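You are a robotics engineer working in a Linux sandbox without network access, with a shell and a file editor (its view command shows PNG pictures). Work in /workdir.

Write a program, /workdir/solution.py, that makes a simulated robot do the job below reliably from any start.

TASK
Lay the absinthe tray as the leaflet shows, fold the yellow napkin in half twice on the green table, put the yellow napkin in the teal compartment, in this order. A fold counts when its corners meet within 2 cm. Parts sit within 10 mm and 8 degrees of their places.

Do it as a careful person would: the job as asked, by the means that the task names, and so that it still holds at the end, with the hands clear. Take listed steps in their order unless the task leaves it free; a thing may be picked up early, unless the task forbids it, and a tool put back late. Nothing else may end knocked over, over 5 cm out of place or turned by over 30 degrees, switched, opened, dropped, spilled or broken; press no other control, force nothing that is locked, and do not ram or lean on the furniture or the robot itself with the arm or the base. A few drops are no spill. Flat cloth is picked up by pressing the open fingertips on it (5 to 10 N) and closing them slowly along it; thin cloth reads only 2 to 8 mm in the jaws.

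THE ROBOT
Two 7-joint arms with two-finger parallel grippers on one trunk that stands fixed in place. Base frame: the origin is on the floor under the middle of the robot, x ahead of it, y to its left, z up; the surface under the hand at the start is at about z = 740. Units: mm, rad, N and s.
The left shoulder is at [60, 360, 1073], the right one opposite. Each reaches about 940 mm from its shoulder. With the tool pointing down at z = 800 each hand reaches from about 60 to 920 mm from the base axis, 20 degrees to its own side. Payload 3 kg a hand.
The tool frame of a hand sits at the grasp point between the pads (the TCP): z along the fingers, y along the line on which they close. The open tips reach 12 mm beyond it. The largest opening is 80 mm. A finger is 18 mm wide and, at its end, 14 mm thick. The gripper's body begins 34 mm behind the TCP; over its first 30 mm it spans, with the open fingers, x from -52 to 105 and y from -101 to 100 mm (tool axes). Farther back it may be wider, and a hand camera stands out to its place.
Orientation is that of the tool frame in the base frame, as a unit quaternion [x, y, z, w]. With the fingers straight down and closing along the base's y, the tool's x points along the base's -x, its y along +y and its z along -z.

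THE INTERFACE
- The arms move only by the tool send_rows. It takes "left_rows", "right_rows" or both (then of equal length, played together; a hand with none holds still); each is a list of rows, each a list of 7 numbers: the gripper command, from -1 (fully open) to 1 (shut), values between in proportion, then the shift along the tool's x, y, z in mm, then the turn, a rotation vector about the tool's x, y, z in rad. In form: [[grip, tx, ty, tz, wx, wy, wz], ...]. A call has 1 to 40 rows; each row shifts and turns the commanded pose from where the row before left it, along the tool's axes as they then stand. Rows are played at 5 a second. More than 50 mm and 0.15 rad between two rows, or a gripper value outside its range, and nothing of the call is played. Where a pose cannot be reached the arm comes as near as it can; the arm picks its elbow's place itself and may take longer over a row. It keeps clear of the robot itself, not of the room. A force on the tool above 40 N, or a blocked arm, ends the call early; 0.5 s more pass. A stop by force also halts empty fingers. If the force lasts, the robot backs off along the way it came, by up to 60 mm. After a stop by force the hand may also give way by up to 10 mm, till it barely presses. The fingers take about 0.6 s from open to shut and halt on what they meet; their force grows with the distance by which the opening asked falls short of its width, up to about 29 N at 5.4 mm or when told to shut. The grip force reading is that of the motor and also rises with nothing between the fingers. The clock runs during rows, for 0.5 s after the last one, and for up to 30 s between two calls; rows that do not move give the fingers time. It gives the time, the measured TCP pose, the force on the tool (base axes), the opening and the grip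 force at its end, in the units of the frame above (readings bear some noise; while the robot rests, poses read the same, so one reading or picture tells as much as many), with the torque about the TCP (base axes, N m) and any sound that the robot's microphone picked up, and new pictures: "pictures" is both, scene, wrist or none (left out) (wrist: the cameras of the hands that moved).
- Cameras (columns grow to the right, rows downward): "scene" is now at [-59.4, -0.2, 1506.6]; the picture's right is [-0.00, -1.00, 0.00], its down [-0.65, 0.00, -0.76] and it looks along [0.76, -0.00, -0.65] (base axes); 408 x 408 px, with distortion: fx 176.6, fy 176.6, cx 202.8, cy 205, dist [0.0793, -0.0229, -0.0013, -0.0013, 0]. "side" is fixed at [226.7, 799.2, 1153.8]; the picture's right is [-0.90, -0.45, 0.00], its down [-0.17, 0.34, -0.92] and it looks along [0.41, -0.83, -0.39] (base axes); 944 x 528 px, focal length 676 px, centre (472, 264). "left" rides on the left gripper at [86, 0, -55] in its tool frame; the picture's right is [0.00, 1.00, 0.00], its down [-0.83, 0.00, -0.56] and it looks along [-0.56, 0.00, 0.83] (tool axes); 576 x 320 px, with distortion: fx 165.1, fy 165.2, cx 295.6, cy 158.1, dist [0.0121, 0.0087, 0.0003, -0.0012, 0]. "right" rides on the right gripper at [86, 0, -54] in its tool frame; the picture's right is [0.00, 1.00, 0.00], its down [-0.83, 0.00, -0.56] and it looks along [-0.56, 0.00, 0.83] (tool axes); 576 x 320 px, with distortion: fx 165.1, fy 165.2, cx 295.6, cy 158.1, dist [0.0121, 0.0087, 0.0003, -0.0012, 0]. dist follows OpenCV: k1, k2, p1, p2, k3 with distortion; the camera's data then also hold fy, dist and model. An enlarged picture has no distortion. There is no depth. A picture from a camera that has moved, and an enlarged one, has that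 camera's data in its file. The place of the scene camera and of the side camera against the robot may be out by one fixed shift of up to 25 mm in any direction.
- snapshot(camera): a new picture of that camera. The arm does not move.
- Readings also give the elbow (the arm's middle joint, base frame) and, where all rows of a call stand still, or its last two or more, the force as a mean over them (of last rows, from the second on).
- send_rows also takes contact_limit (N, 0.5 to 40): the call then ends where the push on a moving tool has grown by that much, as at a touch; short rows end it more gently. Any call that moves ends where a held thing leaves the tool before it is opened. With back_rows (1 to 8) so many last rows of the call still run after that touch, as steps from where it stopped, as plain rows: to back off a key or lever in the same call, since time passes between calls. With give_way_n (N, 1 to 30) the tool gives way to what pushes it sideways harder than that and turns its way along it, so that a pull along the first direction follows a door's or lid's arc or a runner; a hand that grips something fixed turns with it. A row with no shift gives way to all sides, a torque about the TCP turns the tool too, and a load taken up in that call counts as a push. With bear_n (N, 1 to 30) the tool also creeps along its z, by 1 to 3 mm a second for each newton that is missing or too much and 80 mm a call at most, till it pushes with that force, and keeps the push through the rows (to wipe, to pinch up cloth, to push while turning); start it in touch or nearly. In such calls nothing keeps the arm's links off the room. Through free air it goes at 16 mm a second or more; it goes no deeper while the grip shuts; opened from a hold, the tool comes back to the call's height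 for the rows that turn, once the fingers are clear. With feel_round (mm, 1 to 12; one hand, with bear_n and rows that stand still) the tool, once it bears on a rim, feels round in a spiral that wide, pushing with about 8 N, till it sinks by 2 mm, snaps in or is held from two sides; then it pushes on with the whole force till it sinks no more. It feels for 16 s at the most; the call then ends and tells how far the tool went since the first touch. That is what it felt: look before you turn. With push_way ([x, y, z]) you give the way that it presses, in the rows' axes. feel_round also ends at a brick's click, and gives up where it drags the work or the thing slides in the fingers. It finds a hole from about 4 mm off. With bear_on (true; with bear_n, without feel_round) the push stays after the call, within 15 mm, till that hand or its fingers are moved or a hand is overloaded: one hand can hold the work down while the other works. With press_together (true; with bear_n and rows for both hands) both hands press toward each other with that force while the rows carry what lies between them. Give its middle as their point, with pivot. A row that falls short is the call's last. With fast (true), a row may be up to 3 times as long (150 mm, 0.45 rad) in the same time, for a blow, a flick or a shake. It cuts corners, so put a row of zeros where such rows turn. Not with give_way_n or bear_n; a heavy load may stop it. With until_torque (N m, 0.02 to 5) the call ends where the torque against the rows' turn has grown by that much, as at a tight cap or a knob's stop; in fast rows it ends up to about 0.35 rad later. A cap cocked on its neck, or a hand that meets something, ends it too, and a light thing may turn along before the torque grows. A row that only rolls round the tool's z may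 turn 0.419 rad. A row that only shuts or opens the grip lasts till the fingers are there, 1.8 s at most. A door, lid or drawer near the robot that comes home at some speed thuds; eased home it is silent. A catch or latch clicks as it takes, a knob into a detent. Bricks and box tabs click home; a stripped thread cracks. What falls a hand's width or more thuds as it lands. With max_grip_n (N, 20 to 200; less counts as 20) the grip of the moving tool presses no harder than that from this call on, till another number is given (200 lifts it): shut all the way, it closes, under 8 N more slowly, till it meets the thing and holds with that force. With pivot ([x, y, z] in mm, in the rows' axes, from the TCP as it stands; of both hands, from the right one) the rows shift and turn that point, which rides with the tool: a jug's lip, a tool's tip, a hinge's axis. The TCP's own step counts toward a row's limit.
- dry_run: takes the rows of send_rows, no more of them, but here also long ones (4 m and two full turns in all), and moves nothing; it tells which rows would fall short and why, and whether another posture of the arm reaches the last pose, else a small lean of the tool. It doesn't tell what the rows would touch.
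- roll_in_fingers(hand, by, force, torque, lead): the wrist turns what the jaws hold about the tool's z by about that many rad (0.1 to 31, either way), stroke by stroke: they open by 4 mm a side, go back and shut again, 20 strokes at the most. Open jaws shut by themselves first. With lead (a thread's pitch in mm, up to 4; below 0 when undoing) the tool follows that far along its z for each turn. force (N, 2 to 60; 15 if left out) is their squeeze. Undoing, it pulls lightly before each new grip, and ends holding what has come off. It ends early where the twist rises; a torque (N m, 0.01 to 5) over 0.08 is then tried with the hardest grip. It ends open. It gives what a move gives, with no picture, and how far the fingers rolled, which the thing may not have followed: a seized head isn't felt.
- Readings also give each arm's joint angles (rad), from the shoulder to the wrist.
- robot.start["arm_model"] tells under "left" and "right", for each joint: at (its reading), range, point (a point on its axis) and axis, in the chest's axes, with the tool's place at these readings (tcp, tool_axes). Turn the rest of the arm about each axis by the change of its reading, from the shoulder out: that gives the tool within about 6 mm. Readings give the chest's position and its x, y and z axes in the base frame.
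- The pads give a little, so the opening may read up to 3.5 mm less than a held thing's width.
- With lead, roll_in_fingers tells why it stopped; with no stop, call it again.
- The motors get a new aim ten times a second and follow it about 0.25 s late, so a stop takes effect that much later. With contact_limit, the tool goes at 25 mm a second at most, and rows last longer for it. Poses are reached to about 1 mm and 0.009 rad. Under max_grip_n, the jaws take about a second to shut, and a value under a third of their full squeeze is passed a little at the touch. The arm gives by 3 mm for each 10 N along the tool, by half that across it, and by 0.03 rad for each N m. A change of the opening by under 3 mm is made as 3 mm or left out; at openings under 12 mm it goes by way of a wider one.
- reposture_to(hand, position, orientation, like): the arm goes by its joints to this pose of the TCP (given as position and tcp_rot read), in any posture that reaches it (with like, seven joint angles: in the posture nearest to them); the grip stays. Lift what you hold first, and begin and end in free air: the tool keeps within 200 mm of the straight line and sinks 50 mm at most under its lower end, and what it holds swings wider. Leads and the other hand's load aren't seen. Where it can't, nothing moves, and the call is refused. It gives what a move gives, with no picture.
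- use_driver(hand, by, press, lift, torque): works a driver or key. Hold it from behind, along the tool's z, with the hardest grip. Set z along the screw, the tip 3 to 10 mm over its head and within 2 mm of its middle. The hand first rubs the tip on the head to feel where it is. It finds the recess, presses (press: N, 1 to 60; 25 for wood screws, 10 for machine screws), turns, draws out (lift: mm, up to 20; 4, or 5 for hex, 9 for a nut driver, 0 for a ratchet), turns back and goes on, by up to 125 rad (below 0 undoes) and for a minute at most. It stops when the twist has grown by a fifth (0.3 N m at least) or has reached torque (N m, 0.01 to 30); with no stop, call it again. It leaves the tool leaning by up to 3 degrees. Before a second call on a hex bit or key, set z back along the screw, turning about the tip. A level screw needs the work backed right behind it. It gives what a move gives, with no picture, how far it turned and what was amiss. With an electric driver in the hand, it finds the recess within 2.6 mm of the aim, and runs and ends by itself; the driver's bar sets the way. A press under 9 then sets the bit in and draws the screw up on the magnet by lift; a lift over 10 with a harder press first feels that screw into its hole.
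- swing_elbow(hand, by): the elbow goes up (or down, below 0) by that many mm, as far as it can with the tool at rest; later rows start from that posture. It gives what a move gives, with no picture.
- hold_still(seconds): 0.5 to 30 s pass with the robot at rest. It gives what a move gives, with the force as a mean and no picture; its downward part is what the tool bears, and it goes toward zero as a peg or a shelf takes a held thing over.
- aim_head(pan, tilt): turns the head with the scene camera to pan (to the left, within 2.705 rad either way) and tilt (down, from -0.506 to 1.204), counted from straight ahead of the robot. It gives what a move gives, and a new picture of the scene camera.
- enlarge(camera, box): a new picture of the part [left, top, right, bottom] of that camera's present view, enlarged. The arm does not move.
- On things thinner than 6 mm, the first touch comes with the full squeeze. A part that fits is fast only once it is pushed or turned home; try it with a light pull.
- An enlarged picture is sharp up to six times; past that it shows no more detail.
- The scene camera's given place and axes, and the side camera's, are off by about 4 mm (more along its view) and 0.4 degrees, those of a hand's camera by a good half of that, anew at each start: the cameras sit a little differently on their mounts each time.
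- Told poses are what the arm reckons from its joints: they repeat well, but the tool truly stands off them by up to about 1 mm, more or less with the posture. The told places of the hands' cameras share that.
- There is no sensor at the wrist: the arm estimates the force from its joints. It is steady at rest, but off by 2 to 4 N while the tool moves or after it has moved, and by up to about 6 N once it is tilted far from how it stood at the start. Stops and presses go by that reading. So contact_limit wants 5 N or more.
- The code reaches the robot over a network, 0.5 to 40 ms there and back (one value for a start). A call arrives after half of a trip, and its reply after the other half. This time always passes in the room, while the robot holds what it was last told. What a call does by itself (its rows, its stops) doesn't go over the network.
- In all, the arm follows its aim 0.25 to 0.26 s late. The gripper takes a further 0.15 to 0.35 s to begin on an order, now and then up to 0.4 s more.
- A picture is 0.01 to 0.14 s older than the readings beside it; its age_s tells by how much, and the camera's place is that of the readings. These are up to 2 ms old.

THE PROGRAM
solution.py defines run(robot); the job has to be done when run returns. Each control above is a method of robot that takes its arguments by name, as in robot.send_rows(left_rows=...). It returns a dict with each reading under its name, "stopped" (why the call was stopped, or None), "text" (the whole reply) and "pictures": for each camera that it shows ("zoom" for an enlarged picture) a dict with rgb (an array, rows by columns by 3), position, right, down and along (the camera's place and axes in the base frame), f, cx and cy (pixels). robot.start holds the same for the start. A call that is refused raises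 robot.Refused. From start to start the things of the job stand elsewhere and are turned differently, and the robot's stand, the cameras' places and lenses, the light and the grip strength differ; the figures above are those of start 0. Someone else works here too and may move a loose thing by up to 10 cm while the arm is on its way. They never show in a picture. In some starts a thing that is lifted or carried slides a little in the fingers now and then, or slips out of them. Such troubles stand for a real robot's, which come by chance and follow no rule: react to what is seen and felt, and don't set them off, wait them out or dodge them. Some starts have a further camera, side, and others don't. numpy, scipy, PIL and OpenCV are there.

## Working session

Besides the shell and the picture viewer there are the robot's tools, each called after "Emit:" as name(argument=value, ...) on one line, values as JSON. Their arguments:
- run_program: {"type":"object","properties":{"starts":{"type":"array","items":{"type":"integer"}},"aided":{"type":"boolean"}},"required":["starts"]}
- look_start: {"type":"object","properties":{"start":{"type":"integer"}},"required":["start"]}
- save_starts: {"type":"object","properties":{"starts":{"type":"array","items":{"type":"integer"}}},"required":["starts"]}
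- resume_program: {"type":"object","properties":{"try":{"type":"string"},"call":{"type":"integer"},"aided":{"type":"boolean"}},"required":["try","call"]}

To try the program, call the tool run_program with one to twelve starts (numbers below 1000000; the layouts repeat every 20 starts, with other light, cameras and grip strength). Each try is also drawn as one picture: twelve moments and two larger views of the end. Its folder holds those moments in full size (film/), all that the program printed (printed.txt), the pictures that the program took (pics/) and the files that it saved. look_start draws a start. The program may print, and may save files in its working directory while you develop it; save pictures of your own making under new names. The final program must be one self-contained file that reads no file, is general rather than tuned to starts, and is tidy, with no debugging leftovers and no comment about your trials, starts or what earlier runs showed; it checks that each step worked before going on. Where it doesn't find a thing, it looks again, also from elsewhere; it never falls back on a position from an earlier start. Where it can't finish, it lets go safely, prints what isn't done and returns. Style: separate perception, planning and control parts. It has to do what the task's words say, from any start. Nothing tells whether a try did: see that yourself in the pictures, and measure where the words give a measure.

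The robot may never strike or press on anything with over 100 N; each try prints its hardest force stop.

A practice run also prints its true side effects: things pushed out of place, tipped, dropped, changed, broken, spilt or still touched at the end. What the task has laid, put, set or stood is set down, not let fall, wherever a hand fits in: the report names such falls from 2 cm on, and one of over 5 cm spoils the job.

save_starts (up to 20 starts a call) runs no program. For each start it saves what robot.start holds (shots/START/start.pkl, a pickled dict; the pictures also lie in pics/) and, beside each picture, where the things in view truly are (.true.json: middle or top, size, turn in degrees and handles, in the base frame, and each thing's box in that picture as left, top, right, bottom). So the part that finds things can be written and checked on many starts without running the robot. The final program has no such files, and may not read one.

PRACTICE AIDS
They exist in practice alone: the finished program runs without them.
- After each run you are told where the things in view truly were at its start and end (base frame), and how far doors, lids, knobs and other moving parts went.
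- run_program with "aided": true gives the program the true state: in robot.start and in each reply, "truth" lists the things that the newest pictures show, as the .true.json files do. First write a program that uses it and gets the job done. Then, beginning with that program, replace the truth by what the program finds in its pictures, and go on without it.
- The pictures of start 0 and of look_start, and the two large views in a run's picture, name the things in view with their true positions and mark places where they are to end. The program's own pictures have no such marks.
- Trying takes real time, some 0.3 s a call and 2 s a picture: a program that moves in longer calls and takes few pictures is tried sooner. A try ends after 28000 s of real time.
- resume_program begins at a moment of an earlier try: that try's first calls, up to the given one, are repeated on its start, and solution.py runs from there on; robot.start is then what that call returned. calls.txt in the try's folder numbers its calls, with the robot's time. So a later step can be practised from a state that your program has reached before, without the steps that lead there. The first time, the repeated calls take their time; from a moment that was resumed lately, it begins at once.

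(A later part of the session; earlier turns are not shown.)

```bash
cd /workdir; cat src/2_perception.py
```

```text
# ======================================================================== perception

Layer = namedtuple('Layer', 'z lines colour weight', defaults=(None, 1))
Match = namedtuple('Match', 'fit frame')

# Tints are log(red / green), log(blue / green) and log(green), counted from those of the table.
COLOURS = {
    'green': ((0, 0, -0.1), (0.2, 0.2, 1.2)),
    'yellow': ((0.45, -0.88, 0.35), (0.3, 0.55, 1.3)),
    'white': ((0.28, 0.17, 0.9), (0.2, 0.2, 0.7)),
    'paper': ((0.28, 0.13, 0.6), (0.2, 0.2, 0.7)),
    'wood': ((0.56, -0.19, 0.2), (0.22, 0.22, 0.9)),
    'teal': ((-0.42, 0.33, 0), (0.3, 0.25, 1)),
    'steel': ((0.25, 0.15, 0.4), (0.3, 0.22, 2.5)),
}


def circle(radius, x=0, y=0):
    return (ring(radius, 0, 36)[[*range(36), 0], :2] + [x, y]).tolist()


def mirrored(half):
    """A closed outline from its half at positive y, given with x falling."""
    return [*half, *[(x, -y) for x, y in reversed(half)], half[0]]


def box(length, width, x=0, y=0):
    return np.add(mirrored([(length, width), (-length, width)]), [x, y]).tolist()


SPOON_OUTLINE = mirrored([(75.5, 0), (60, 10.8), (18, 19.6), (13, 19.6), (7, 17.6), (-10.5, 6),
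                          (-11, 4.1), (-71, 5.9), (-75.5, 2.5)])
RINGS = [circle(58.2, *LARGE_RING[:2]), circle(30.5, *SMALL_RING[:2])]

# What a camera above sees of each thing: level lines, counterclockwise round their colour.
MODELS = {
    'table': [Layer(0, [[(-8.7, 400), (-8.7, -400)]], 'green')],
    'leaflet': [Layer(1, [[(0, 210), (0, -210)]], 'paper'),
                Layer(9, [[(10, 210), (0, 210)], [(0, -210), (10, -210)]], 'paper', 0.5)],
    'tray': [Layer(6, [box(99, 98, *COMPARTMENT[:2])], 'teal', 0.5), Layer(6, RINGS, None, 2),
             Layer(21, [box(106, 171)])],
    'rest': [Layer(6, [box(120, 25)], 'wood')],
    'saucer': [Layer(15, [circle(50)], 'white'), Layer(18.5, [circle(53.8)])],
    'carafe': [Layer(107.5, [circle(11.6)], 'wood'), Layer(50, [circle(27)], None, 0.5),
               Layer(1, [circle(26.5)], None, 0.5)],
    'spoon': [Layer(2, [SPOON_OUTLINE], 'steel')],
    'cube': [Layer(16, [box(8, 8)], 'white'), Layer(16, [box(8, 8)]), Layer(0, [box(8, 8)])],
    'glass': [Layer(127.3, [circle(36.4)], None, 2), Layer(102, [circle(33.4)]),
              Layer(47, [circle(19.8)]), Layer(3, [circle(32.3)])],
}
HULLS = {'leaflet': [(x, y, 1.75 * x) for x in (0, 150) for y in (-212, 212)],
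         'saucer': ring(52, 15, 24)}
CELL = {'table': 3, 'leaflet': 5, 'tray': 6, 'rest': 5, 'saucer': 3, 'spoon': 3}  # else 2 mm
GOOD_FIT = {'table': 0.4, 'leaflet': 0.5, 'tray': 0.55, 'rest': 0.45, 'saucer': 0.5, 'carafe': 0.3,
            'spoon': 0.34, 'cube': 0.36, 'glass': 0.22}
PAD_CORNER = (8.1, 50.0, -4.9)  # of an open finger, where it is nearest to the camera
FINGER_OUTLINES = [[(-1, 13), (15, 13), (15, -8), (-1, -8)], [(7, -5), (17, -5), (34, -36), (14, -36)]]
PAD_EDGES = [(-13, -7.4), (0, 0), (0, -1.5), (10, -7.3)]  # as seen from 100 mm


def likeness(colour, tints):
    middle, spread = np.float32(COLOURS[colour])
    apart = (tints - middle) / spread
    return np.clip(2 - 1.5 * np.sqrt(np.einsum('ijk,ijk->ij', apart, apart)), 0, 1)


class Patch:
    """A level grid of square cells; its rows run along x and its columns along y."""

    def __init__(self, centre, reach, cell):
        self.half = np.ceil(np.broadcast_to(reach, 2) / cell).astype(int)
        self.origin, self.cell = np.asarray(centre)[:3] - [*self.half * cell, 0], cell
        self.size = tuple((2 * self.half[::-1] + 1).tolist())

    def points(self, rows, columns):
        return self.origin + self.cell * np.stack([rows, columns, 0 * rows], axis=-1)


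class View:
    """A picture without distortion, and the camera that took it."""

    def __init__(self, picture, place, axes):
        self.place, self.axes = np.asarray(place, float), axes
        f, cx, cy = picture['f'], picture['cx'] - 0.5, picture['cy'] - 0.5
        self.lens = np.array([[f, 0, cx], [0, f, cy], [0, 0, 1]])
        red, green, blue = np.log(picture['rgb'].astype('f4') + 6).transpose(2, 0, 1)
        self.tints = cv2.GaussianBlur(np.dstack([red - green, blue - green, green]), (0, 0), 0.7)
        self.clear = np.ones(green.shape, 'f4')

    def pixels(self, points):
        seen = (points - self.place) @ self.axes.T @ self.lens.T
        return seen[..., :2] / np.maximum(seen[..., 2:], 1)

    def rays(self, pixels):
        pixels = np.concatenate([pixels, np.ones_like(pixels[..., :1])], axis=-1)
        return pixels @ np.linalg.inv(self.lens).T @ self.axes

    def box(self, point, span):
        """The part of the picture, in its own proportions, that shows a span round a point."""
        size = np.array(self.clear.shape[::-1])
        depth = (point - self.place) @ self.axes[2]
        half = size / 2 * np.clip(span * self.lens[0, 0] / depth / size[1], 1 / 6, 1)
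        middle = np.clip(self.pixels(point), half, size - half)
        return [*middle - half, *middle + half]

    def hide(self, points):
        """Leaves out what lies behind the hull of the points."""
        hull = cv2.convexHull(np.clip(self.pixels(points), -1e4, 1e4).astype('i4'))
        cv2.fillConvexPoly(self.clear, hull, 0)

    def cross_out(self, name, frame):
        """Leaves out a thing that has been found, lest its edges pass for another's."""
        if name in HULLS:
            self.hide(placed(frame, HULLS[name]))
        for layer in MODELS[name]:
            for line in layer.lines:
                pixels = self.pixels(placed(frame, [(x, y, layer.z) for x, y in line]))
                cv2.polylines(self.clear, [np.clip(pixels, -1e4, 1e4).astype('i4')], False, 0, 5)

    def table_tint(self):
        red, blue, _ = self.tints.transpose(2, 0, 1)
        return self.tints[(red < -0.08) & (red > -0.45) & (blue < -0.15) & (blue > -0.6)]

    def plan(self, image, patch):
        """An image of this view laid onto a patch, and where the view covers it."""
        cells = np.column_stack([(0, patch.cell, 0), (patch.cell, 0, 0), patch.origin - self.place])
        mapping = self.lens @ self.axes @ cells
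        flags = cv2.INTER_LINEAR | cv2.WARP_INVERSE_MAP
        return (cv2.warpPerspective(image, mapping, patch.size, None, flags, cv2.BORDER_REPLICATE),
                cv2.warpPerspective(self.clear, mapping, patch.size, None, flags))

    def evidence(self, patch, colour):
        """Per cell: the doubled direction of any edge there, however faint, and the colour."""
        distance = abs(self.place[2] - patch.origin[2])
        fine = int(np.clip(round(patch.cell * self.lens[0, 0] / distance / 1.3), 1, 4))
        middle = patch.points(*patch.half)
        finer = Patch(middle, (patch.half * fine + fine // 2 - 0.01) * patch.cell / fine,
                      patch.cell / fine)
        tints, clear = self.plan(self.tints, finer)
        dx, dy = (cv2.Sobel(tints, -1, *order, scale=1 / 8) for order in ((0, 1), (1, 0)))
        xx, yy, xy = (np.einsum('ijk,ijk->ij', a, b) for a, b in ((dx, dx), (dy, dy), (dx, dy)))
        layers = np.dstack([xx - yy, 2 * xy, xx + yy, clear])
        layers = cv2.GaussianBlur(cv2.resize(layers, patch.size, interpolation=cv2.INTER_AREA),
                                  (0, 0), 0.7)
        clear = (layers[..., 3:] > 0.95).astype('f4')
        if not clear.any():
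            return 0, clear
        edges = layers[..., :2] / (layers[..., 2:3] + 4 * np.median(layers[..., 2:3][clear > 0]))
        shade = (cv2.resize(likeness(colour, tints), patch.size, interpolation=cv2.INTER_AREA)
                 if colour else 0 * clear)
        return np.dstack([edges, shade]) * clear, clear


def extent(layer):
    return np.linalg.norm(np.concatenate(layer.lines), axis=1).max()


def templates(layer, yaws, cell, half):
    """For each yaw, the evidence that a layer should leave, as weights per cell."""
    pieces = []
    for line in layer.lines:
        corners = np.array(line) @ [1, 1j] / cell
        counts = np.ceil(2 * np.abs(np.diff(corners))).astype(int)
        pieces.append(np.append(corners[0], divided(corners, counts)))
    middles = np.concatenate([(piece[1:] + piece[:-1]) / 2 for piece in pieces])
    steps = np.concatenate([np.diff(piece) for piece in pieces])
    shares = layer.weight * np.abs(steps) / np.abs(steps).sum()
    for turn in np.exp(1j * yaws):
        points, outward = middles * turn + half * (1 + 1j), -1j * turn * steps / np.abs(steps)
        marks = [(0, points, (outward ** 2).real), (1, points, (outward ** 2).imag)]
        if layer.colour:
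            marks += [(2, points - side * outward * max(1, 2 / cell), side) for side in (1, -1)]
        weights = np.zeros((2 * half + 1, 2 * half + 1, 3), 'f4')
        for kind, at, value in marks:
            np.add.at(weights, (np.rint(at.real).astype(int), np.rint(at.imag).astype(int), kind),
                      value * shares)
        yield weights


def search(model, views, frame, reach, turns, cell):
    """Where near a frame, and in which of the turns from it, a model fits the views best."""
    yaws, reach = frame[3] + np.asarray(turns, float), np.ceil(np.broadcast_to(reach, 2) / cell)
    fits = np.zeros((len(yaws), *(2 * reach + 1).astype(int)), 'f4')
    for layer in model:
        half = int((extent(layer) + 2) / cell) + 3
        patch = Patch(frame[:3] + UP * layer.z, (reach + half - 0.01) * cell, cell)
        found, cover = map(sum, zip(*(view.evidence(patch, layer.colour) for view in views)))
        found = np.zeros(3, 'f4') + found / np.maximum(cover, 1)
        for fit, weights in zip(fits, templates(layer, yaws, cell, half)):
            fit += cv2.matchTemplate(found, weights, cv2.TM_CCORR)
    fits /= sum(layer.weight * (2 if layer.colour else 1) for layer in model)
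    peak = np.array(np.unravel_index(fits.argmax(), fits.shape))
    low = np.maximum(peak - 3, 0)
    near = fits[tuple(slice(a, b + 4) for a, b in zip(low, peak))]
    turn, *cells = low + ndimage.center_of_mass(np.maximum(near - fits.max() * 0.9, 1e-9))
    return Match(float(fits.max()), np.array([*frame[:2] + (cells - reach) * cell, frame[2],
                                              np.interp(turn, range(len(yaws)), yaws)]))


def locate(name, views, frame, reach, swing):
    """The best match for a thing within a reach and a turn of a frame, coarse and then fine."""
    model, cell = MODELS[name], CELL.get(name, 2)
    swing = min(swing, math.pi / SYMMETRY.get(name, 1)) * (SYMMETRY.get(name) != 24)
    for cell in (cell, cell / 4):
        step = 1.2 * cell / max(map(extent, model))
        count = math.ceil(swing / step)
        match = search(model, views, frame, reach, step * np.arange(-count, count + 1), cell)
        frame, reach, swing = match.frame, np.minimum(reach, 2 * cell), min(swing, step)
    return match


def napkin_outline(views, centre, reach, cell=0.5):
    """The points round the largest yellow area near a centre and at its height."""
    patch = Patch(centre, reach, cell)
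    plans = [view.plan(likeness('yellow', view.tints), patch) for view in views]
    vote = sum((yellow - 0.5) * clear for yellow, clear in plans)
    mask = (cv2.GaussianBlur(vote, (0, 0), 1.3) > 0.01).astype('u1')
    contours = cv2.findContours(mask, cv2.RETR_EXTERNAL, cv2.CHAIN_APPROX_NONE)[0]
    if not any(cv2.contourArea(contour) * cell ** 2 > 1500 for contour in contours):
        return None
    columns, rows = max(contours, key=cv2.contourArea)[:, 0].T
    return patch.points(rows, columns)


def area(outline):
    return cv2.contourArea(outline[:, :2].astype('f4'))


def farthest(outline, way):
    """The tip of an outline in a direction."""
    along = outline @ heading(way)
    middle = outline[along > along.max() - 2].mean(axis=0)
    return middle + heading(way) * (along.max() - middle @ heading(way))


def corners_of(outline, way=0.0):
    """Near left, near right, far right and far left, looking along a way."""
    return np.array([farthest(outline, way + turn * DEG) for turn in (135, -135, -45, 45)])


def tips(outline):
    """The points at which an outline turns sharply round its area."""
    points = outline[:, 0] + 1j * outline[:, 1]
    turn = np.angle((np.roll(points, -9) - points) * (points - np.roll(points, 9)).conj())
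    return outline[(turn > 0.52) & (turn == ndimage.maximum_filter1d(turn, 9, mode='wrap'))]


class Camera:
    """The head's camera."""

    def __init__(self, robot, name):
        self.robot, self.name = robot, name
        self.whole, self.tint = robot.start['pictures'][name], np.zeros(3, 'f4')

    def shoot(self, box):
        return self.robot.enlarge(camera=self.name, box=list(map(float, box)))['pictures']['zoom']

    def view(self, picture):
        view = View(picture, picture['position'],
                    np.array([picture['right'], picture['down'], picture['along']]))
        view.tints -= self.tint
        return view

    def look(self, point, span):
        return self.view(self.shoot(self.view(self.whole).box(point, span)))

    def balance(self, views):
        """Counts all tints from that of the table in these views."""
        self.tint = np.median(np.concatenate([view.table_tint() for view in views]), axis=0)


class HandCamera(Camera):
    """A hand's camera. Its mount is a little off, so it is measured against the fingers."""

    def __init__(self, robot, arms, hand):
        super().__init__(robot, hand)
        told, pose = super().view(self.whole), arms.pose(hand)
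        self.arms, self.axes = arms, told.axes @ tool_axes(pose)
        self.place = (told.place - pose[:3]) @ tool_axes(pose)

    def calibrate(self, pictures):
        """Takes pictures in which the open fingers stand before changing ground."""
        views = [View(picture, 100 * UP, np.array([[0, 1, 0], [1, 0, 0], -UP]))
                 for picture in pictures]
        self.balance(views)
        ends = []
        for side in (1, -1):
            model = [Layer(0, [np.multiply(PAD_EDGES, (1, side))])]
            corner = search(model, views, np.array([44, 60 * side, 0, 0]), 9, [0], 0.4).frame
            ends.append(np.array([corner[1], corner[0], 100]))
        middle = (ends[0] + ends[1]) * PAD_CORNER[1] / (ends[0][0] - ends[1][0])
        self.place = np.multiply(PAD_CORNER, (1, 0, 1)) - middle @ self.axes

    def stance(self):
        return self.arms.pose(self.name), self.arms.opening(self.name)

    def view(self, picture, stance=None):
        """The view in a pose and with an opening, less the hand itself and the horizon."""
        pose, opening = stance or self.stance()
        axes = tool_axes(pose)
        view = View(picture, pose[:3] + axes @ self.place, self.axes @ axes.T)
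        view.tints -= self.tint
        for side, outline in itertools.product((1, -1), FINGER_OUTLINES):
            corners = [(x, (opening / 2 + y) * side, z) for x in (-12, 12) for y, z in outline]
            view.hide(pose[:3] + corners @ axes.T)
        view.hide(pose[:3] + lattice((-900, 16), (-900, 900), (-35,)) @ axes.T)
        grid = np.dstack(np.meshgrid(*map(np.arange, view.clear.shape[::-1]))).astype('f4')
        view.clear *= view.rays(grid)[..., 2] < -0.1
        return view


class Eyes:
    """Keeps the scene, a dict of frames by name, and measures the napkin."""

    def __init__(self, robot, arms):
        self.cameras = {hand: HandCamera(robot, arms, hand) for hand in HANDS}
        self.head = Camera(robot, 'scene')
        self.scene, self.napkin, self.shots = {}, None, {hand: [] for hand in HANDS}

    def glance(self, near):
        """Takes each hand's picture of the table under it, and one of what lies nearer."""
        for hand, camera in self.cameras.items():
            column = camera.whole['cx']
            for top in (2, 102) if near else (102,):
                picture = camera.shoot((column - 180, top, column + 180, top + 200))
                self.shots[hand].append((picture, camera.stance()))

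    def take_stock(self, laid):
        """Finds all but the laid parts in the glances taken; returns the names that it missed."""
        views, missed = [], []
        for hand, camera in self.cameras.items():
            shots, self.shots[hand] = self.shots[hand], []
            if not self.scene:
                camera.calibrate([picture for picture, _ in shots[1:]])
            views += [camera.view(*shot) for shot in shots]
        outline = napkin_outline(views, np.array([600, 0, TABLE + 1]), (450, 650), 2)
        if outline is None:
            missed.append('napkin')
        else:
            self.napkin = corners_of(outline)
        for name in MODELS:
            if name not in laid and not self.recognise(name, views):
                missed.append(name)
                continue
            for view in views:
                view.cross_out(name, self.scene[name])
        return missed

    def recognise(self, name, views):
        """Looks for a thing where it was last, and then everywhere."""
        known = self.scene.get(name)
        if known is not None and self.confirm(name, views, known, 12):
            if np.all(np.abs(self.scene[name] - known) < (5, 5, 1, 2 * DEG)):
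                self.scene[name] = known  # it may have been measured from nearer by
            return True
        front = self.scene.get('table', [370])[0]
        if name == 'table':
            searches = [((front, 0, TABLE), (220, 0), 0)]
        else:
            searches = [((front + 350, 0, TABLE), (350, 700), 0.25 if name == 'leaflet' else 4)]
        if name == 'spoon' and 'rest' in self.scene:
            searches.append((self.scene['rest'][:3] + UP * HEIGHT['rest'], 60, 4))
        match = max((locate(name, views, np.append(middle, 0), reach, swing)
                     for middle, reach, swing in searches), key=lambda match: match.fit)
        if name in PARTS and match.frame[2] == TABLE:
            match = locate(name, views, shifted(match.frame, UP * self.footing(match.frame)), 8, 0.1)
        return self.accept(name, match, lenient=True)

    def footing(self, frame):
        """How far the tray's floor raises a part that lies in that place."""
        _, _, length, width, _, floor = SOLIDS['tray'][0]
        x, y, _ = seen_from(self.scene.get('tray', np.zeros(4)), frame[:3])
        return floor * (abs(x) < length and abs(y) < width)

    def look(self, hand, point, span):
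        return self.cameras[hand].look(point, span)

    def look_at(self, hand, name, span):
        return self.look(hand, self.scene[name][:3] + UP * HEIGHT[name], span)

    def accept(self, name, match, lenient):
        good = match.fit > GOOD_FIT[name] * (0.7 if lenient else 1)
        if good:
            self.scene[name] = match.frame
        return good

    def confirm(self, name, views, frame, reach, swing=0.2, lenient=False):
        """Notes where a thing is, if it is seen within reach of a frame."""
        match = locate(name, views, frame, reach, swing * (name != 'table'))
        return self.accept(name, match, lenient)

    def has_moved(self, hand, name):
        """Whether a thing fits a hand's view clearly better elsewhere than where it was."""
        views, frame = [self.look(hand, self.scene[name][:3], 1000)], self.scene[name]
        here, best = locate(name, views, frame, 6, 0.04), locate(name, views, frame, 110, 0.3)
        return best.fit > max(here.fit + 0.12, 0.6 * GOOD_FIT[name])

    def outline(self, hand, point, span):
        outline = napkin_outline([self.look(hand, point, span)], point, 0.65 * span)
        if outline is None:
            raise Trouble('the napkin is not in sight')
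        return outline

    def flat_napkin(self, hand):
        """The corners of the whole napkin."""
        outline = self.outline(hand, self.napkin.mean(axis=0), 440)
        if not 0.9 < area(outline) / NAPKIN_SIDE ** 2 < 1.1:
            raise Trouble('the napkin is not seen lying flat')
        self.napkin = corners_of(outline)
        return self.napkin

    def napkin_sides(self):
        """The same corners, each seen by the hand that stands over its side."""
        corners = self.napkin.copy()
        for hand, side in zip(HANDS, ([0, 3], [1, 2])):
            corners[side] = corners_of(self.outline(hand, corners[side].mean(axis=0), 280))[side]
        if np.abs(corners - self.napkin).max() > 12:
            raise Trouble('the napkin has moved')
        return corners

    def strip(self, hand, way):
        """The frame mid on the open edges of the once folded napkin, with x to the crease."""
        corners = corners_of(self.outline(hand, self.napkin.mean(axis=0), 300), way)
        left, right = corners[:2]
        frame = np.append((left + right) / 2, bearing(left - right) - math.pi / 2)
        local = seen_from(frame, corners)
        if np.abs(local[2:, 0] - NAPKIN_SIDE / 2).max() > 16 or local[0, 1] > NAPKIN_SIDE / 2 + 10:
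            raise Unfinished('the corners of the first fold do not meet')
        return frame

    def loose_tips(self, point):
        """The napkin's visible tips at the corner nearest to the robot, as the head sees them."""
        view = self.head.look(point, 150)
        if not self.head.tint.any():
            self.head.balance([view])
            view.tints -= self.head.tint
        outline = napkin_outline([view], point, 110)
        if outline is None:
            return np.array([point])
        nearest = farthest(outline, math.pi)
        return np.array([nearest, *(tip for tip in tips(outline) if distance(tip, nearest) < 40)])

    def folded_napkin(self, hand):
        """The loose corners and the closed one; the latter from the sides, as it may be bent."""
        outline = self.outline(hand, self.napkin.mean(axis=0), 330)
        if not 0.2 < area(outline) / NAPKIN_SIDE ** 2 < 0.3:
            raise Unfinished('the napkin does not lie folded twice')
        loose = farthest(outline, math.pi)
        frame = np.append(loose, bearing(outline.mean(axis=0) - loose))
        local = seen_from(frame, outline)
        cuts = [local[np.abs(local[:, 0] - x) < 3, 1] for x in (130, 145, 160)]
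        left, right = np.mean([(cut.max(), cut.min()) for cut in cuts], axis=0)
        return loose, placed(frame, (145 + (left - right) / 2, (left + right) / 2, 0))

    def overhang(self, hand, point):
        """The tip of the loose corners; the table's edge is measured anew beside it."""
        views = [self.look(hand, point, 170)]
        self.scene['table'] = locate('table', views, self.scene['table'], (6, 0), 0).frame
        outline = napkin_outline(views, point, 100)
        if outline is None:
            raise Trouble('the napkin is not in sight')
        return farthest(outline, math.pi)

    def napkin_in_tray(self, hand):
        frame = placed(self.scene['tray'], (*COMPARTMENT, 0))
        outline = seen_from(frame, self.outline(hand, frame[:3] + UP * 4, 330))
        within = np.abs(outline[:, :2]).max(axis=1) < 104
        return within.mean() > 0.85 and 0.18 < area(outline) / NAPKIN_SIDE ** 2 < 0.3
```

```bash
cd /workdir; cat src/3_planning.py
```

```text
# ======================================================================== planning

Grip = namedtuple('Grip', 'opening release narrowest widest')
Transfer = namedtuple('Transfer', 'cost name hand grasp release spin spot')

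GRIPS = {
    'carafe': Grip(60, 56, 20, 34),
    'saucer': Grip(30, 20, 1.5, 12),
    'glass': Grip(80, 80, 60, 76),
    'spoon': Grip(30, 24, 5, 15),
    'cube': Grip(36, 26, 11, 21),
}
SPOON_GRIP, SPOON_TAPER = 9.1, 0.055
IMPOSSIBLE = 1000.0

HAND_BODY = np.concatenate([
    lattice((-28, 0, 28), np.linspace(-102, 102, 13), (-34,)),
    lattice((-30, 30), np.linspace(-102, 102, 9), (-70, -115)),
    lattice((0,), (-102, 106), (-70, -120)),
    lattice((74, 109), (-14, 14), (-48, -80)),
    lattice((55,), (0,), (-75,)),
    lattice((-37, 37), (-88,), (-150,)),
    ring(46, -145, 8), ring(50, -180, 8)])
WRIST_RADIUS = 70
UPPER_ARM, FOREARM = 326.6, 392.8


def finger_points(opening):
    half = opening / 2
    side = np.concatenate([lattice((-9, 9), (half, half + 14), (12,)),
                           lattice((-9, 9), (half + 15,), (-6,)),
                           lattice((-10, 10), (half + 26,), (-28,))])
    return np.concatenate([side, side * [1, -1, 1]])


def outline_points(name):
    """Points round the foot of a part's prisms, in its own frame."""
    return np.concatenate([
        (lattice((-length, 0, length), (-width, width), (0,))[:, None]
         + ring(rounding, 0, 12) + [x, y, 0]).reshape(-1, 3).round(1)
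        for x, y, length, width, rounding, _ in SOLIDS[name]])


def load_points(name, held):
    """The same points in the frame of a tool that has the given pose in the part's frame."""
    return (outline_points(name) - held[:3]) @ tool_axes(held)


def wrist_centres(hand, poses):
    along = tool_axes(poses)[..., 2]
    hub = poses[..., :3] - 207 * along
    inward = shoulder(hand) - hub
    inward -= along * np.sum(inward * along, axis=-1, keepdims=True)
    return hub + 88 * inward / np.linalg.norm(inward, axis=-1, keepdims=True)


def penalty(room, least, ample):
    """Nothing with ample room, growing as the room shrinks, prohibitive below the least."""
    return 4 * (np.maximum(0, ample - room) / (ample - least)) ** 2 + IMPOSSIBLE * (room < least)


def strain(hand, poses):
    """The cost of poses near the limits of the arm, taken with its elbow up."""
    arm = wrist_centres(hand, poses) - shoulder(hand)
    stretch = np.linalg.norm(arm, axis=-1)
    twist = np.abs(wrist_twist(hand, poses))
    cosine = (FOREARM ** 2 + stretch ** 2 - UPPER_ARM ** 2) / (2 * FOREARM * stretch)
    forearm_dip = np.arccos(np.minimum(cosine, 1)) - np.arcsin(arm[..., 2] / stretch) + 12 * DEG
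    along = tool_axes(poses)[..., 2]
    outward = np.sum(along[..., :2] * arm[..., :2], axis=-1) / np.hypot(arm[..., 0], arm[..., 1])
    bend = np.arctan2(-along[..., 2], outward) - forearm_dip
    return (penalty(719 - stretch, 4, 30) + penalty(stretch, 218, 280) + penalty(bend, -0.45, 0.05)
            + penalty(164 * DEG - twist, 8 * DEG, 40 * DEG) + 0.1 * twist)


def within_reach(hand, pose):
    """The pose, leaned toward the shoulder no more than the arm needs."""
    away = bearing(pose[:3] - shoulder(hand)) - pose[3]
    for lean in np.arange(0, 36, 4) * DEG:
        leaned = wound(hand, pose + lean * np.array([0, 0, 0, 0, math.cos(away), -math.sin(away)]))
        if np.linalg.norm(wrist_centres(hand, leaned) - shoulder(hand)) < 705:
            break
    return leaned


def pinch_pose(point, depth, yaw=0.0, pitch=0.0, roll=0.0):
    """The pose whose pads hold the point so far beyond the TCP."""
    pose = pose_at(point, yaw, pitch, roll)
    return shifted(pose, -depth * tool_axes(pose)[:, 2])


def grasps(name, on_rest, to_table):
    """The ways to hold a part: pose to take it, pose to let it go (in its frame), and cost."""
    if name == 'saucer':
        # Held by its sloping wall it hangs askew, so the hand leans out to level it.
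        for side, pitch, roll in itertools.product((1, -1), (0, -12, 12), (36, 29, 22)):
            take = pinch_pose((0, 48 * side, 10), 12, 0, pitch * DEG, 22 * DEG * side)
            sin, cos, askew = math.sin(roll * DEG), math.cos(roll * DEG), (51 - roll) * DEG
            height = 52.9 * cos - 28.2 * sin + 37 * math.sin(askew) + 9 * math.cos(askew)
            leave = pose_at((take[0], 54 * side, height), 0, pitch * DEG, roll * DEG * side)
            yield take, leave, abs(pitch) / 4 + (36 - roll) / 4
        return
    point, depth, tip_gap = {'carafe': ((0, 0, 92), 0, 0), 'glass': ((0, 0, 118), 0, 0),
                             'spoon': ((-40, 0, 2), 7.5, 1), 'cube': ((0, 0, 10), 5, 3)}[name]
    for yaw in (math.pi, 0) if name == 'spoon' else (0,):
        for pitch in np.array([0, 10, -10, 20, -20, 28, -28]) * DEG:
            deep = pinch_pose(point, depth, yaw, pitch)
            lowest = tip_gap + 12 * math.cos(pitch) + 9 * abs(math.sin(pitch))
            shallow = shifted(deep, UP * max(0, lowest - deep[2]))
            take, leave = deep if on_rest else shallow, shallow if to_table or not on_rest else deep
            yield take, leave, (pitch / (14 * DEG)) ** 2 + (name == 'spoon' and yaw == 0)


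def spins(count):
    return np.arange(count) * 2 * math.pi / count


def spun(frame, spin):
    return np.asarray(frame) + [0, 0, 0, spin]


class Linkage:
    """The joints of one arm, which follows a path with the least motion of them."""

    TWISTING = np.array([0, 0, 1, 0, 0.6, 0, 0])
    CAUTION = np.array([2.5, 1, 2.5, 0.2, 2.5, 1, 1])

    def __init__(self, hand, start):
        model, chest = start['arm_model'][hand], np.array(start['chest position'])
        self.hand, self.rest = hand, np.array(model['at'])
        self.points, self.tcp = model['point'] + chest, model['tcp'] + chest
        self.axes = np.array([unit(axis) for axis in model['axis']])
        self.tool, (self.low, self.high) = np.array(model['tool_axes']).T, np.array(model['range']).T

    def forward(self, angles):
        """The tool's place and axes, and the Jacobian (in metres)."""
        turn, shift, points, axes = np.eye(3), np.zeros(3), [], []
        joints = Rotation.from_rotvec(self.axes * (angles - self.rest)[:, None]).as_matrix()
        for point, axis, joint in zip(self.points, self.axes, joints):
            points.append(turn @ point + shift)
            axes.append(turn @ axis)
            shift, turn = shift + turn @ (point - joint @ point), turn @ joint
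        tcp = turn @ self.tcp + shift
        return tcp, turn @ self.tool, np.hstack([np.cross(axes, tcp - points) / 1000, axes]).T

    def stepped(self, angles, place, axes):
        """The angles one step nearer to a pose, and the way they can change under a still tool."""
        here, turned, jacobian = self.forward(angles)
        error = np.append((place - here) / 1000, cv2.Rodrigues(axes @ turned.T)[0])
        left, gains, right = np.linalg.svd(jacobian)
        step = error @ left * gains / (gains ** 2 + 1e-4) @ right[:6]
        return angles + step / max(1, np.abs(step).max() / 0.3), right[6]

    def unwinding(self, angles, place, axes):
        """The postures on the way to the least twisted one for a pose."""
        postures = []
        for _ in range(120):
            before, (angles, free) = angles, self.stepped(angles, place, axes)
            push = np.exp(4 * (angles - self.high)) - np.exp(4 * (self.low - angles))
            angles = angles - free * np.clip(0.4 * free @ (angles * self.TWISTING + 2 * push),
                                             -0.06, 0.06)
            postures.append(angles)
            if np.abs(angles - before).max() < 0.006:
                break
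        return postures

    def natural(self, pose):
        way, side = bearing(pose[:3] - shoulder(self.hand)), SIDE[self.hand]
        guess = np.array([-side * way, 0.3, 0, 2.0, 0, 0.8, side * (pose[3] - way)])
        return self.unwinding(guess, pose[:3], tool_axes(pose))[-1]

    def rehearsal(self, angles, path):
        """The cost of coming near the ends of the joints along a path."""
        path = np.array(path)
        path, leeway = divided(path, step_counts(path, 30, 0.1)), math.inf
        for pose, axes in zip(path, tool_axes(path)):
            for _ in range(2):
                angles, _ = self.stepped(angles, pose[:3], axes)
            room = np.minimum(angles - self.low, self.high - angles) / self.CAUTION
            leeway = min(leeway, room.min())
        return penalty(max(leeway, 0.04), 0.04, 0.3) + 40 * (leeway < 0.04)


class Planner:
    """Chooses grasps and routes among the things of the scene, a dict of frames by name."""

    def __init__(self, scene, linkages):
        self.scene, self.linkages = scene, linkages

    def goal(self, name):
        """Where a part belongs on the tray, drawn halfway to the part that bears it."""
        scene = self.scene
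        goal = placed(scene['tray'], (*PLACES[name], 0))
        if SUPPORT[name] != 'tray':
            seat = placed(scene[SUPPORT[name]], (BLADE_MIDDLE * (name == 'cube'), 0, 0))
            goal[:2] += (seat - placed(scene['tray'], PLACES['saucer']))[:2] / 2
        return goal

    def misfit(self, name):
        """How far a part is from its goal, as a share of what is let pass."""
        frame, goal = self.scene[name], self.goal(name)
        turn = wrap(frame[3] - goal[3], 2 * math.pi / SYMMETRY[name]) * (SYMMETRY[name] < 24)
        return max(np.linalg.norm(frame[:3] - goal[:3]) / 5, abs(turn) / (5 * DEG))

    def prisms(self, points, skip):
        """For each prism near the points: their distances beside it and over its top."""
        low, high = points[..., :2].reshape(-1, 2).min(0), points[..., :2].reshape(-1, 2).max(0)
        for name, frame in self.scene.items():
            outside = np.linalg.norm(np.clip(frame[:2], low, high) - frame[:2])
            if name in skip or (outside > 400 and name != 'table'):
                continue
            local = seen_from(frame, points)
            for x, y, length, width, rounding, top in SOLIDS[name]:
                dx, dy = np.abs(local[..., 0] - x) - length, np.abs(local[..., 1] - y) - width
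                beside = (np.hypot(np.maximum(dx, 0), np.maximum(dy, 0))
                          + np.minimum(np.maximum(dx, dy), 0) - rounding)
                yield beside, local[..., 2] - top

    def gaps(self, points, skip=()):
        """For each prism near the points: their distances from it."""
        for beside, over in self.prisms(points, skip):
            yield (np.hypot(np.maximum(beside, 0), np.maximum(over, 0))
                   + np.minimum(np.maximum(beside, over), 0))

    @staticmethod
    def hand_points(hand, poses, tool_points):
        """The wrist, then the given points of the tool, at each of the poses."""
        points = poses[:, None, :3] + np.einsum('kij,nj->kni', tool_axes(poses), tool_points)
        return np.concatenate([wrist_centres(hand, poses)[:, None], points], axis=1)

    def crowding(self, hand, poses, opening, skip=()):
        """The cost of poses that bring the hand close to things."""
        points = self.hand_points(hand, poses, np.concatenate([HAND_BODY, finger_points(opening)]))
        cost, body = np.zeros(len(poses)), len(HAND_BODY) + 1
        for gap in self.gaps(points, skip):
            gap[:, 0] -= WRIST_RADIUS
            cost += penalty(gap[:, :body].min(axis=1), 3, 28)
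            cost += penalty(gap[:, body:].min(axis=1), -1, 7)
        return cost

    def best_spins(self, hand, frame, local, turns, opening, skip):
        """Costs and turns about a thing's axis for a pose in its frame: a few good, unlike ones."""
        poses = wound(hand, [placed(spun(frame, turn), local) for turn in turns])
        cost = np.maximum(strain(hand, poses), strain(hand, shifted(poses, UP * 60)))
        if cost.min() < IMPOSSIBLE:
            cost += self.crowding(hand, poses, opening, skip)
        chosen = []
        while cost.min() < IMPOSSIBLE and len(chosen) < 3:
            chosen.append((cost.min(), turns[cost.argmin()]))
            cost[np.abs(wrap(turns - chosen[-1][1])) < 40 * DEG] = IMPOSSIBLE
        return chosen

    def viewpoint(self, hand, point, yaw, height):
        """A pose from which the hand's camera looks at a point, if it can from straight above."""
        changes = lattice(spins(4), np.array([0, 17, 34]) * DEG, np.array([0, -15, 15]) * DEG)
        poses = np.array([pose_at(point, *change + (yaw, -19 * DEG, 0)) for change in changes])
        sight = (86 - height * math.sin(19 * DEG), 0, height * math.cos(19 * DEG) - 55)
        poses = wound(hand, shifted(poses, -tool_axes(poses) @ sight))
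        cost = strain(hand, poses) + self.crowding(hand, poses, 80)
        return poses[np.argmin(cost + 2 * (changes[:, 0] > 0) + 6 * np.abs(changes[:, 1:]).sum(1))]

    def release_pose(self, move, held):
        target = self.goal(move.name) if move.spot is None else move.spot
        return wound(move.hand, placed(spun(target, move.spin), held))

    @staticmethod
    def slid(move, opening):
        """The hold at this opening: the spoon's handle tapers, so it tells how far that slid."""
        change = (opening - SPOON_GRIP) * (move.name == 'spoon')
        return shifted(move.release, (-change / SPOON_TAPER * (abs(change) > 0.5), 0, 0))

    def carrying_cost(self, move):
        linkage = self.linkages[move.hand]
        start = shifted(wound(move.hand, placed(self.scene[move.name], move.grasp)), UP * 50)
        end = self.release_pose(move, move.release)
        path = self.route(move.hand, start, shifted(end, UP * 35), linkage.natural(start), 30,
                          load_points(move.name, move.release), (move.name,))
        return linkage.rehearsal(linkage.natural(start), [*path, end, shifted(end, UP * 90)])

    def transfer(self, name, spot=None, bound=IMPOSSIBLE):
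        """The best way for one hand to bring a part to its goal, or to a spot on the table."""
        frame, grip, turns = self.scene[name], GRIPS[name], spins(SYMMETRY[name])
        target = self.goal(name) if spot is None else spot
        on_rest = name == 'spoon' and frame[2] > TABLE + 10
        ways, options, best = grasps(name, on_rest, spot is not None), [], None
        for hand, (take, leave, cost) in itertools.product(HANDS, ways):
            takes = self.best_spins(hand, frame, take, turns, grip.opening,
                                    (name, 'rest') if on_rest else (name,))
            leaves = takes and self.best_spins(hand, target, leave, turns, grip.release, (name,))
            options += [Transfer(cost + taking + leaving, name, hand, placed((0, 0, 0, turn), take),
                                 leave, spin, spot)
                        for (taking, turn), (leaving, spin) in itertools.product(takes, leaves)]
        for option in sorted(options, key=lambda option: option.cost)[:12]:
            if option.cost < bound - 0.5:
                option = option._replace(cost=option.cost + self.carrying_cost(option))
                if option.cost < bound:
                    best, bound = option, option.cost
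        return best

    def free_spots(self, name, napkin):
        """Clear spots that both arms reach, the most promising first."""
        front, frame, goal = self.scene['table'][0], self.scene[name], self.goal(name)
        size = np.linalg.norm(outline_points(name), axis=1).max()
        spots = lattice(np.arange(front + size + 35, 760, 30), np.arange(-300, 301, 30), (TABLE,))
        cost = sum(np.linalg.norm(spots[:, :2] - end[:2], axis=1) for end in (frame, goal)) / 150
        for hand in HANDS:
            cost += penalty(830 - np.linalg.norm(spots[:, :2] - shoulder(hand)[:2], axis=1), 0, 90)
        for beside, over in self.prisms(spots, (name, 'table')):
            cost += penalty(beside - size, 8, 40 if over[0] > -30 else 110)
        inside = np.array([cv2.pointPolygonTest(napkin[:, :2].astype('f4'), tuple(spot[:2]), True)
                           for spot in spots])
        cost += 1.5 * (inside > 0) + 4 * (np.abs(inside) < size + 12)
        spots[:, 2] += inside > 0
        return [spots[i] for i in np.argsort(cost)[:4] if cost[i] < IMPOSSIBLE]

    def next_transfer(self, name, napkin):
        """Straight to the goal if one hand does that with ease, else to where the other takes over."""
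        best = self.transfer(name)
        if best and best.cost < 12:
            return best
        bound = best.cost - 6 if best else IMPOSSIBLE
        turns = spins(8) if name == 'spoon' else [self.scene['tray'][3]]
        for point, turn in itertools.product(self.free_spots(name, napkin), turns):
            spot = np.array([*point, turn])
            first = self.transfer(name, spot, bound)
            second = first and Planner({**self.scene, name: spot}, self.linkages).transfer(
                name, bound=bound - first.cost)
            if second:
                best, bound = first, first.cost + second.cost
        if best is None:
            raise Trouble(f'no way to bring the {name} to its place')
        return best

    def route(self, hand, start, goal, angles, opening, load=(), skip=()):
        """Poses from start to goal that keep the hand and its load (tool points) off all things.

        The load stays low, and over the bare table where it can.
        """
        tool = np.concatenate([HAND_BODY, finger_points(opening), np.reshape(load, (-1, 3))])
        middle, best = (start + goal) / 2, (math.inf, None)
        detours = [np.zeros(3), *ring(90, 0, 6), *ring(190, 0, 8)]
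        for detour, share in itertools.product(detours, (0.5, 0.1, 0.9)):
            via = shifted(middle, detour)
            via[3:] = start[3:] + share * (goal[3:] - start[3:])
            corners = np.array([start, via, goal])
            path = np.vstack([start, divided(corners, step_counts(corners, 30, 0.14))])
            rise, exposed = np.zeros(len(path)), np.zeros(len(path), bool)
            for beside, over in self.prisms(self.hand_points(hand, path, tool), skip):
                beside[:, 0] -= WRIST_RADIUS
                over[:, 0] -= WRIST_RADIUS
                rise = np.maximum(rise, np.where(beside < 24, 16 - over, 0).max(axis=1))
            if len(load):
                for beside, _ in self.prisms(self.hand_points(hand, path, load), (*skip, 'table')):
                    exposed |= beside[:, 1:].min(axis=1) < 12
            height = path[:, 2] + ndimage.maximum_filter1d(rise, 3)
            path[:, 2] = np.minimum(np.maximum.accumulate(height),
                                    np.maximum.accumulate(height[::-1])[::-1])
            climb = path[:, 2].max() - max(start[2], goal[2])
            effort = strain(hand, path).max() - strain(hand, np.array([start, goal])).max()
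            effort = max(0, effort) + 0.7 * max(0, exposed.sum() - 4)
            cost = len(path) * 0.3 + climb / (12 if len(load) else 40) + effort
            if cost < best[0]:
                path = np.vstack([path, goal])
                winding = self.linkages[hand].rehearsal(angles, [start, *path])
                best = min(best, (cost + winding, path), key=lambda option: option[0])
                if climb < 15 and effort + winding < 1:
                    break
        return best[1]
```

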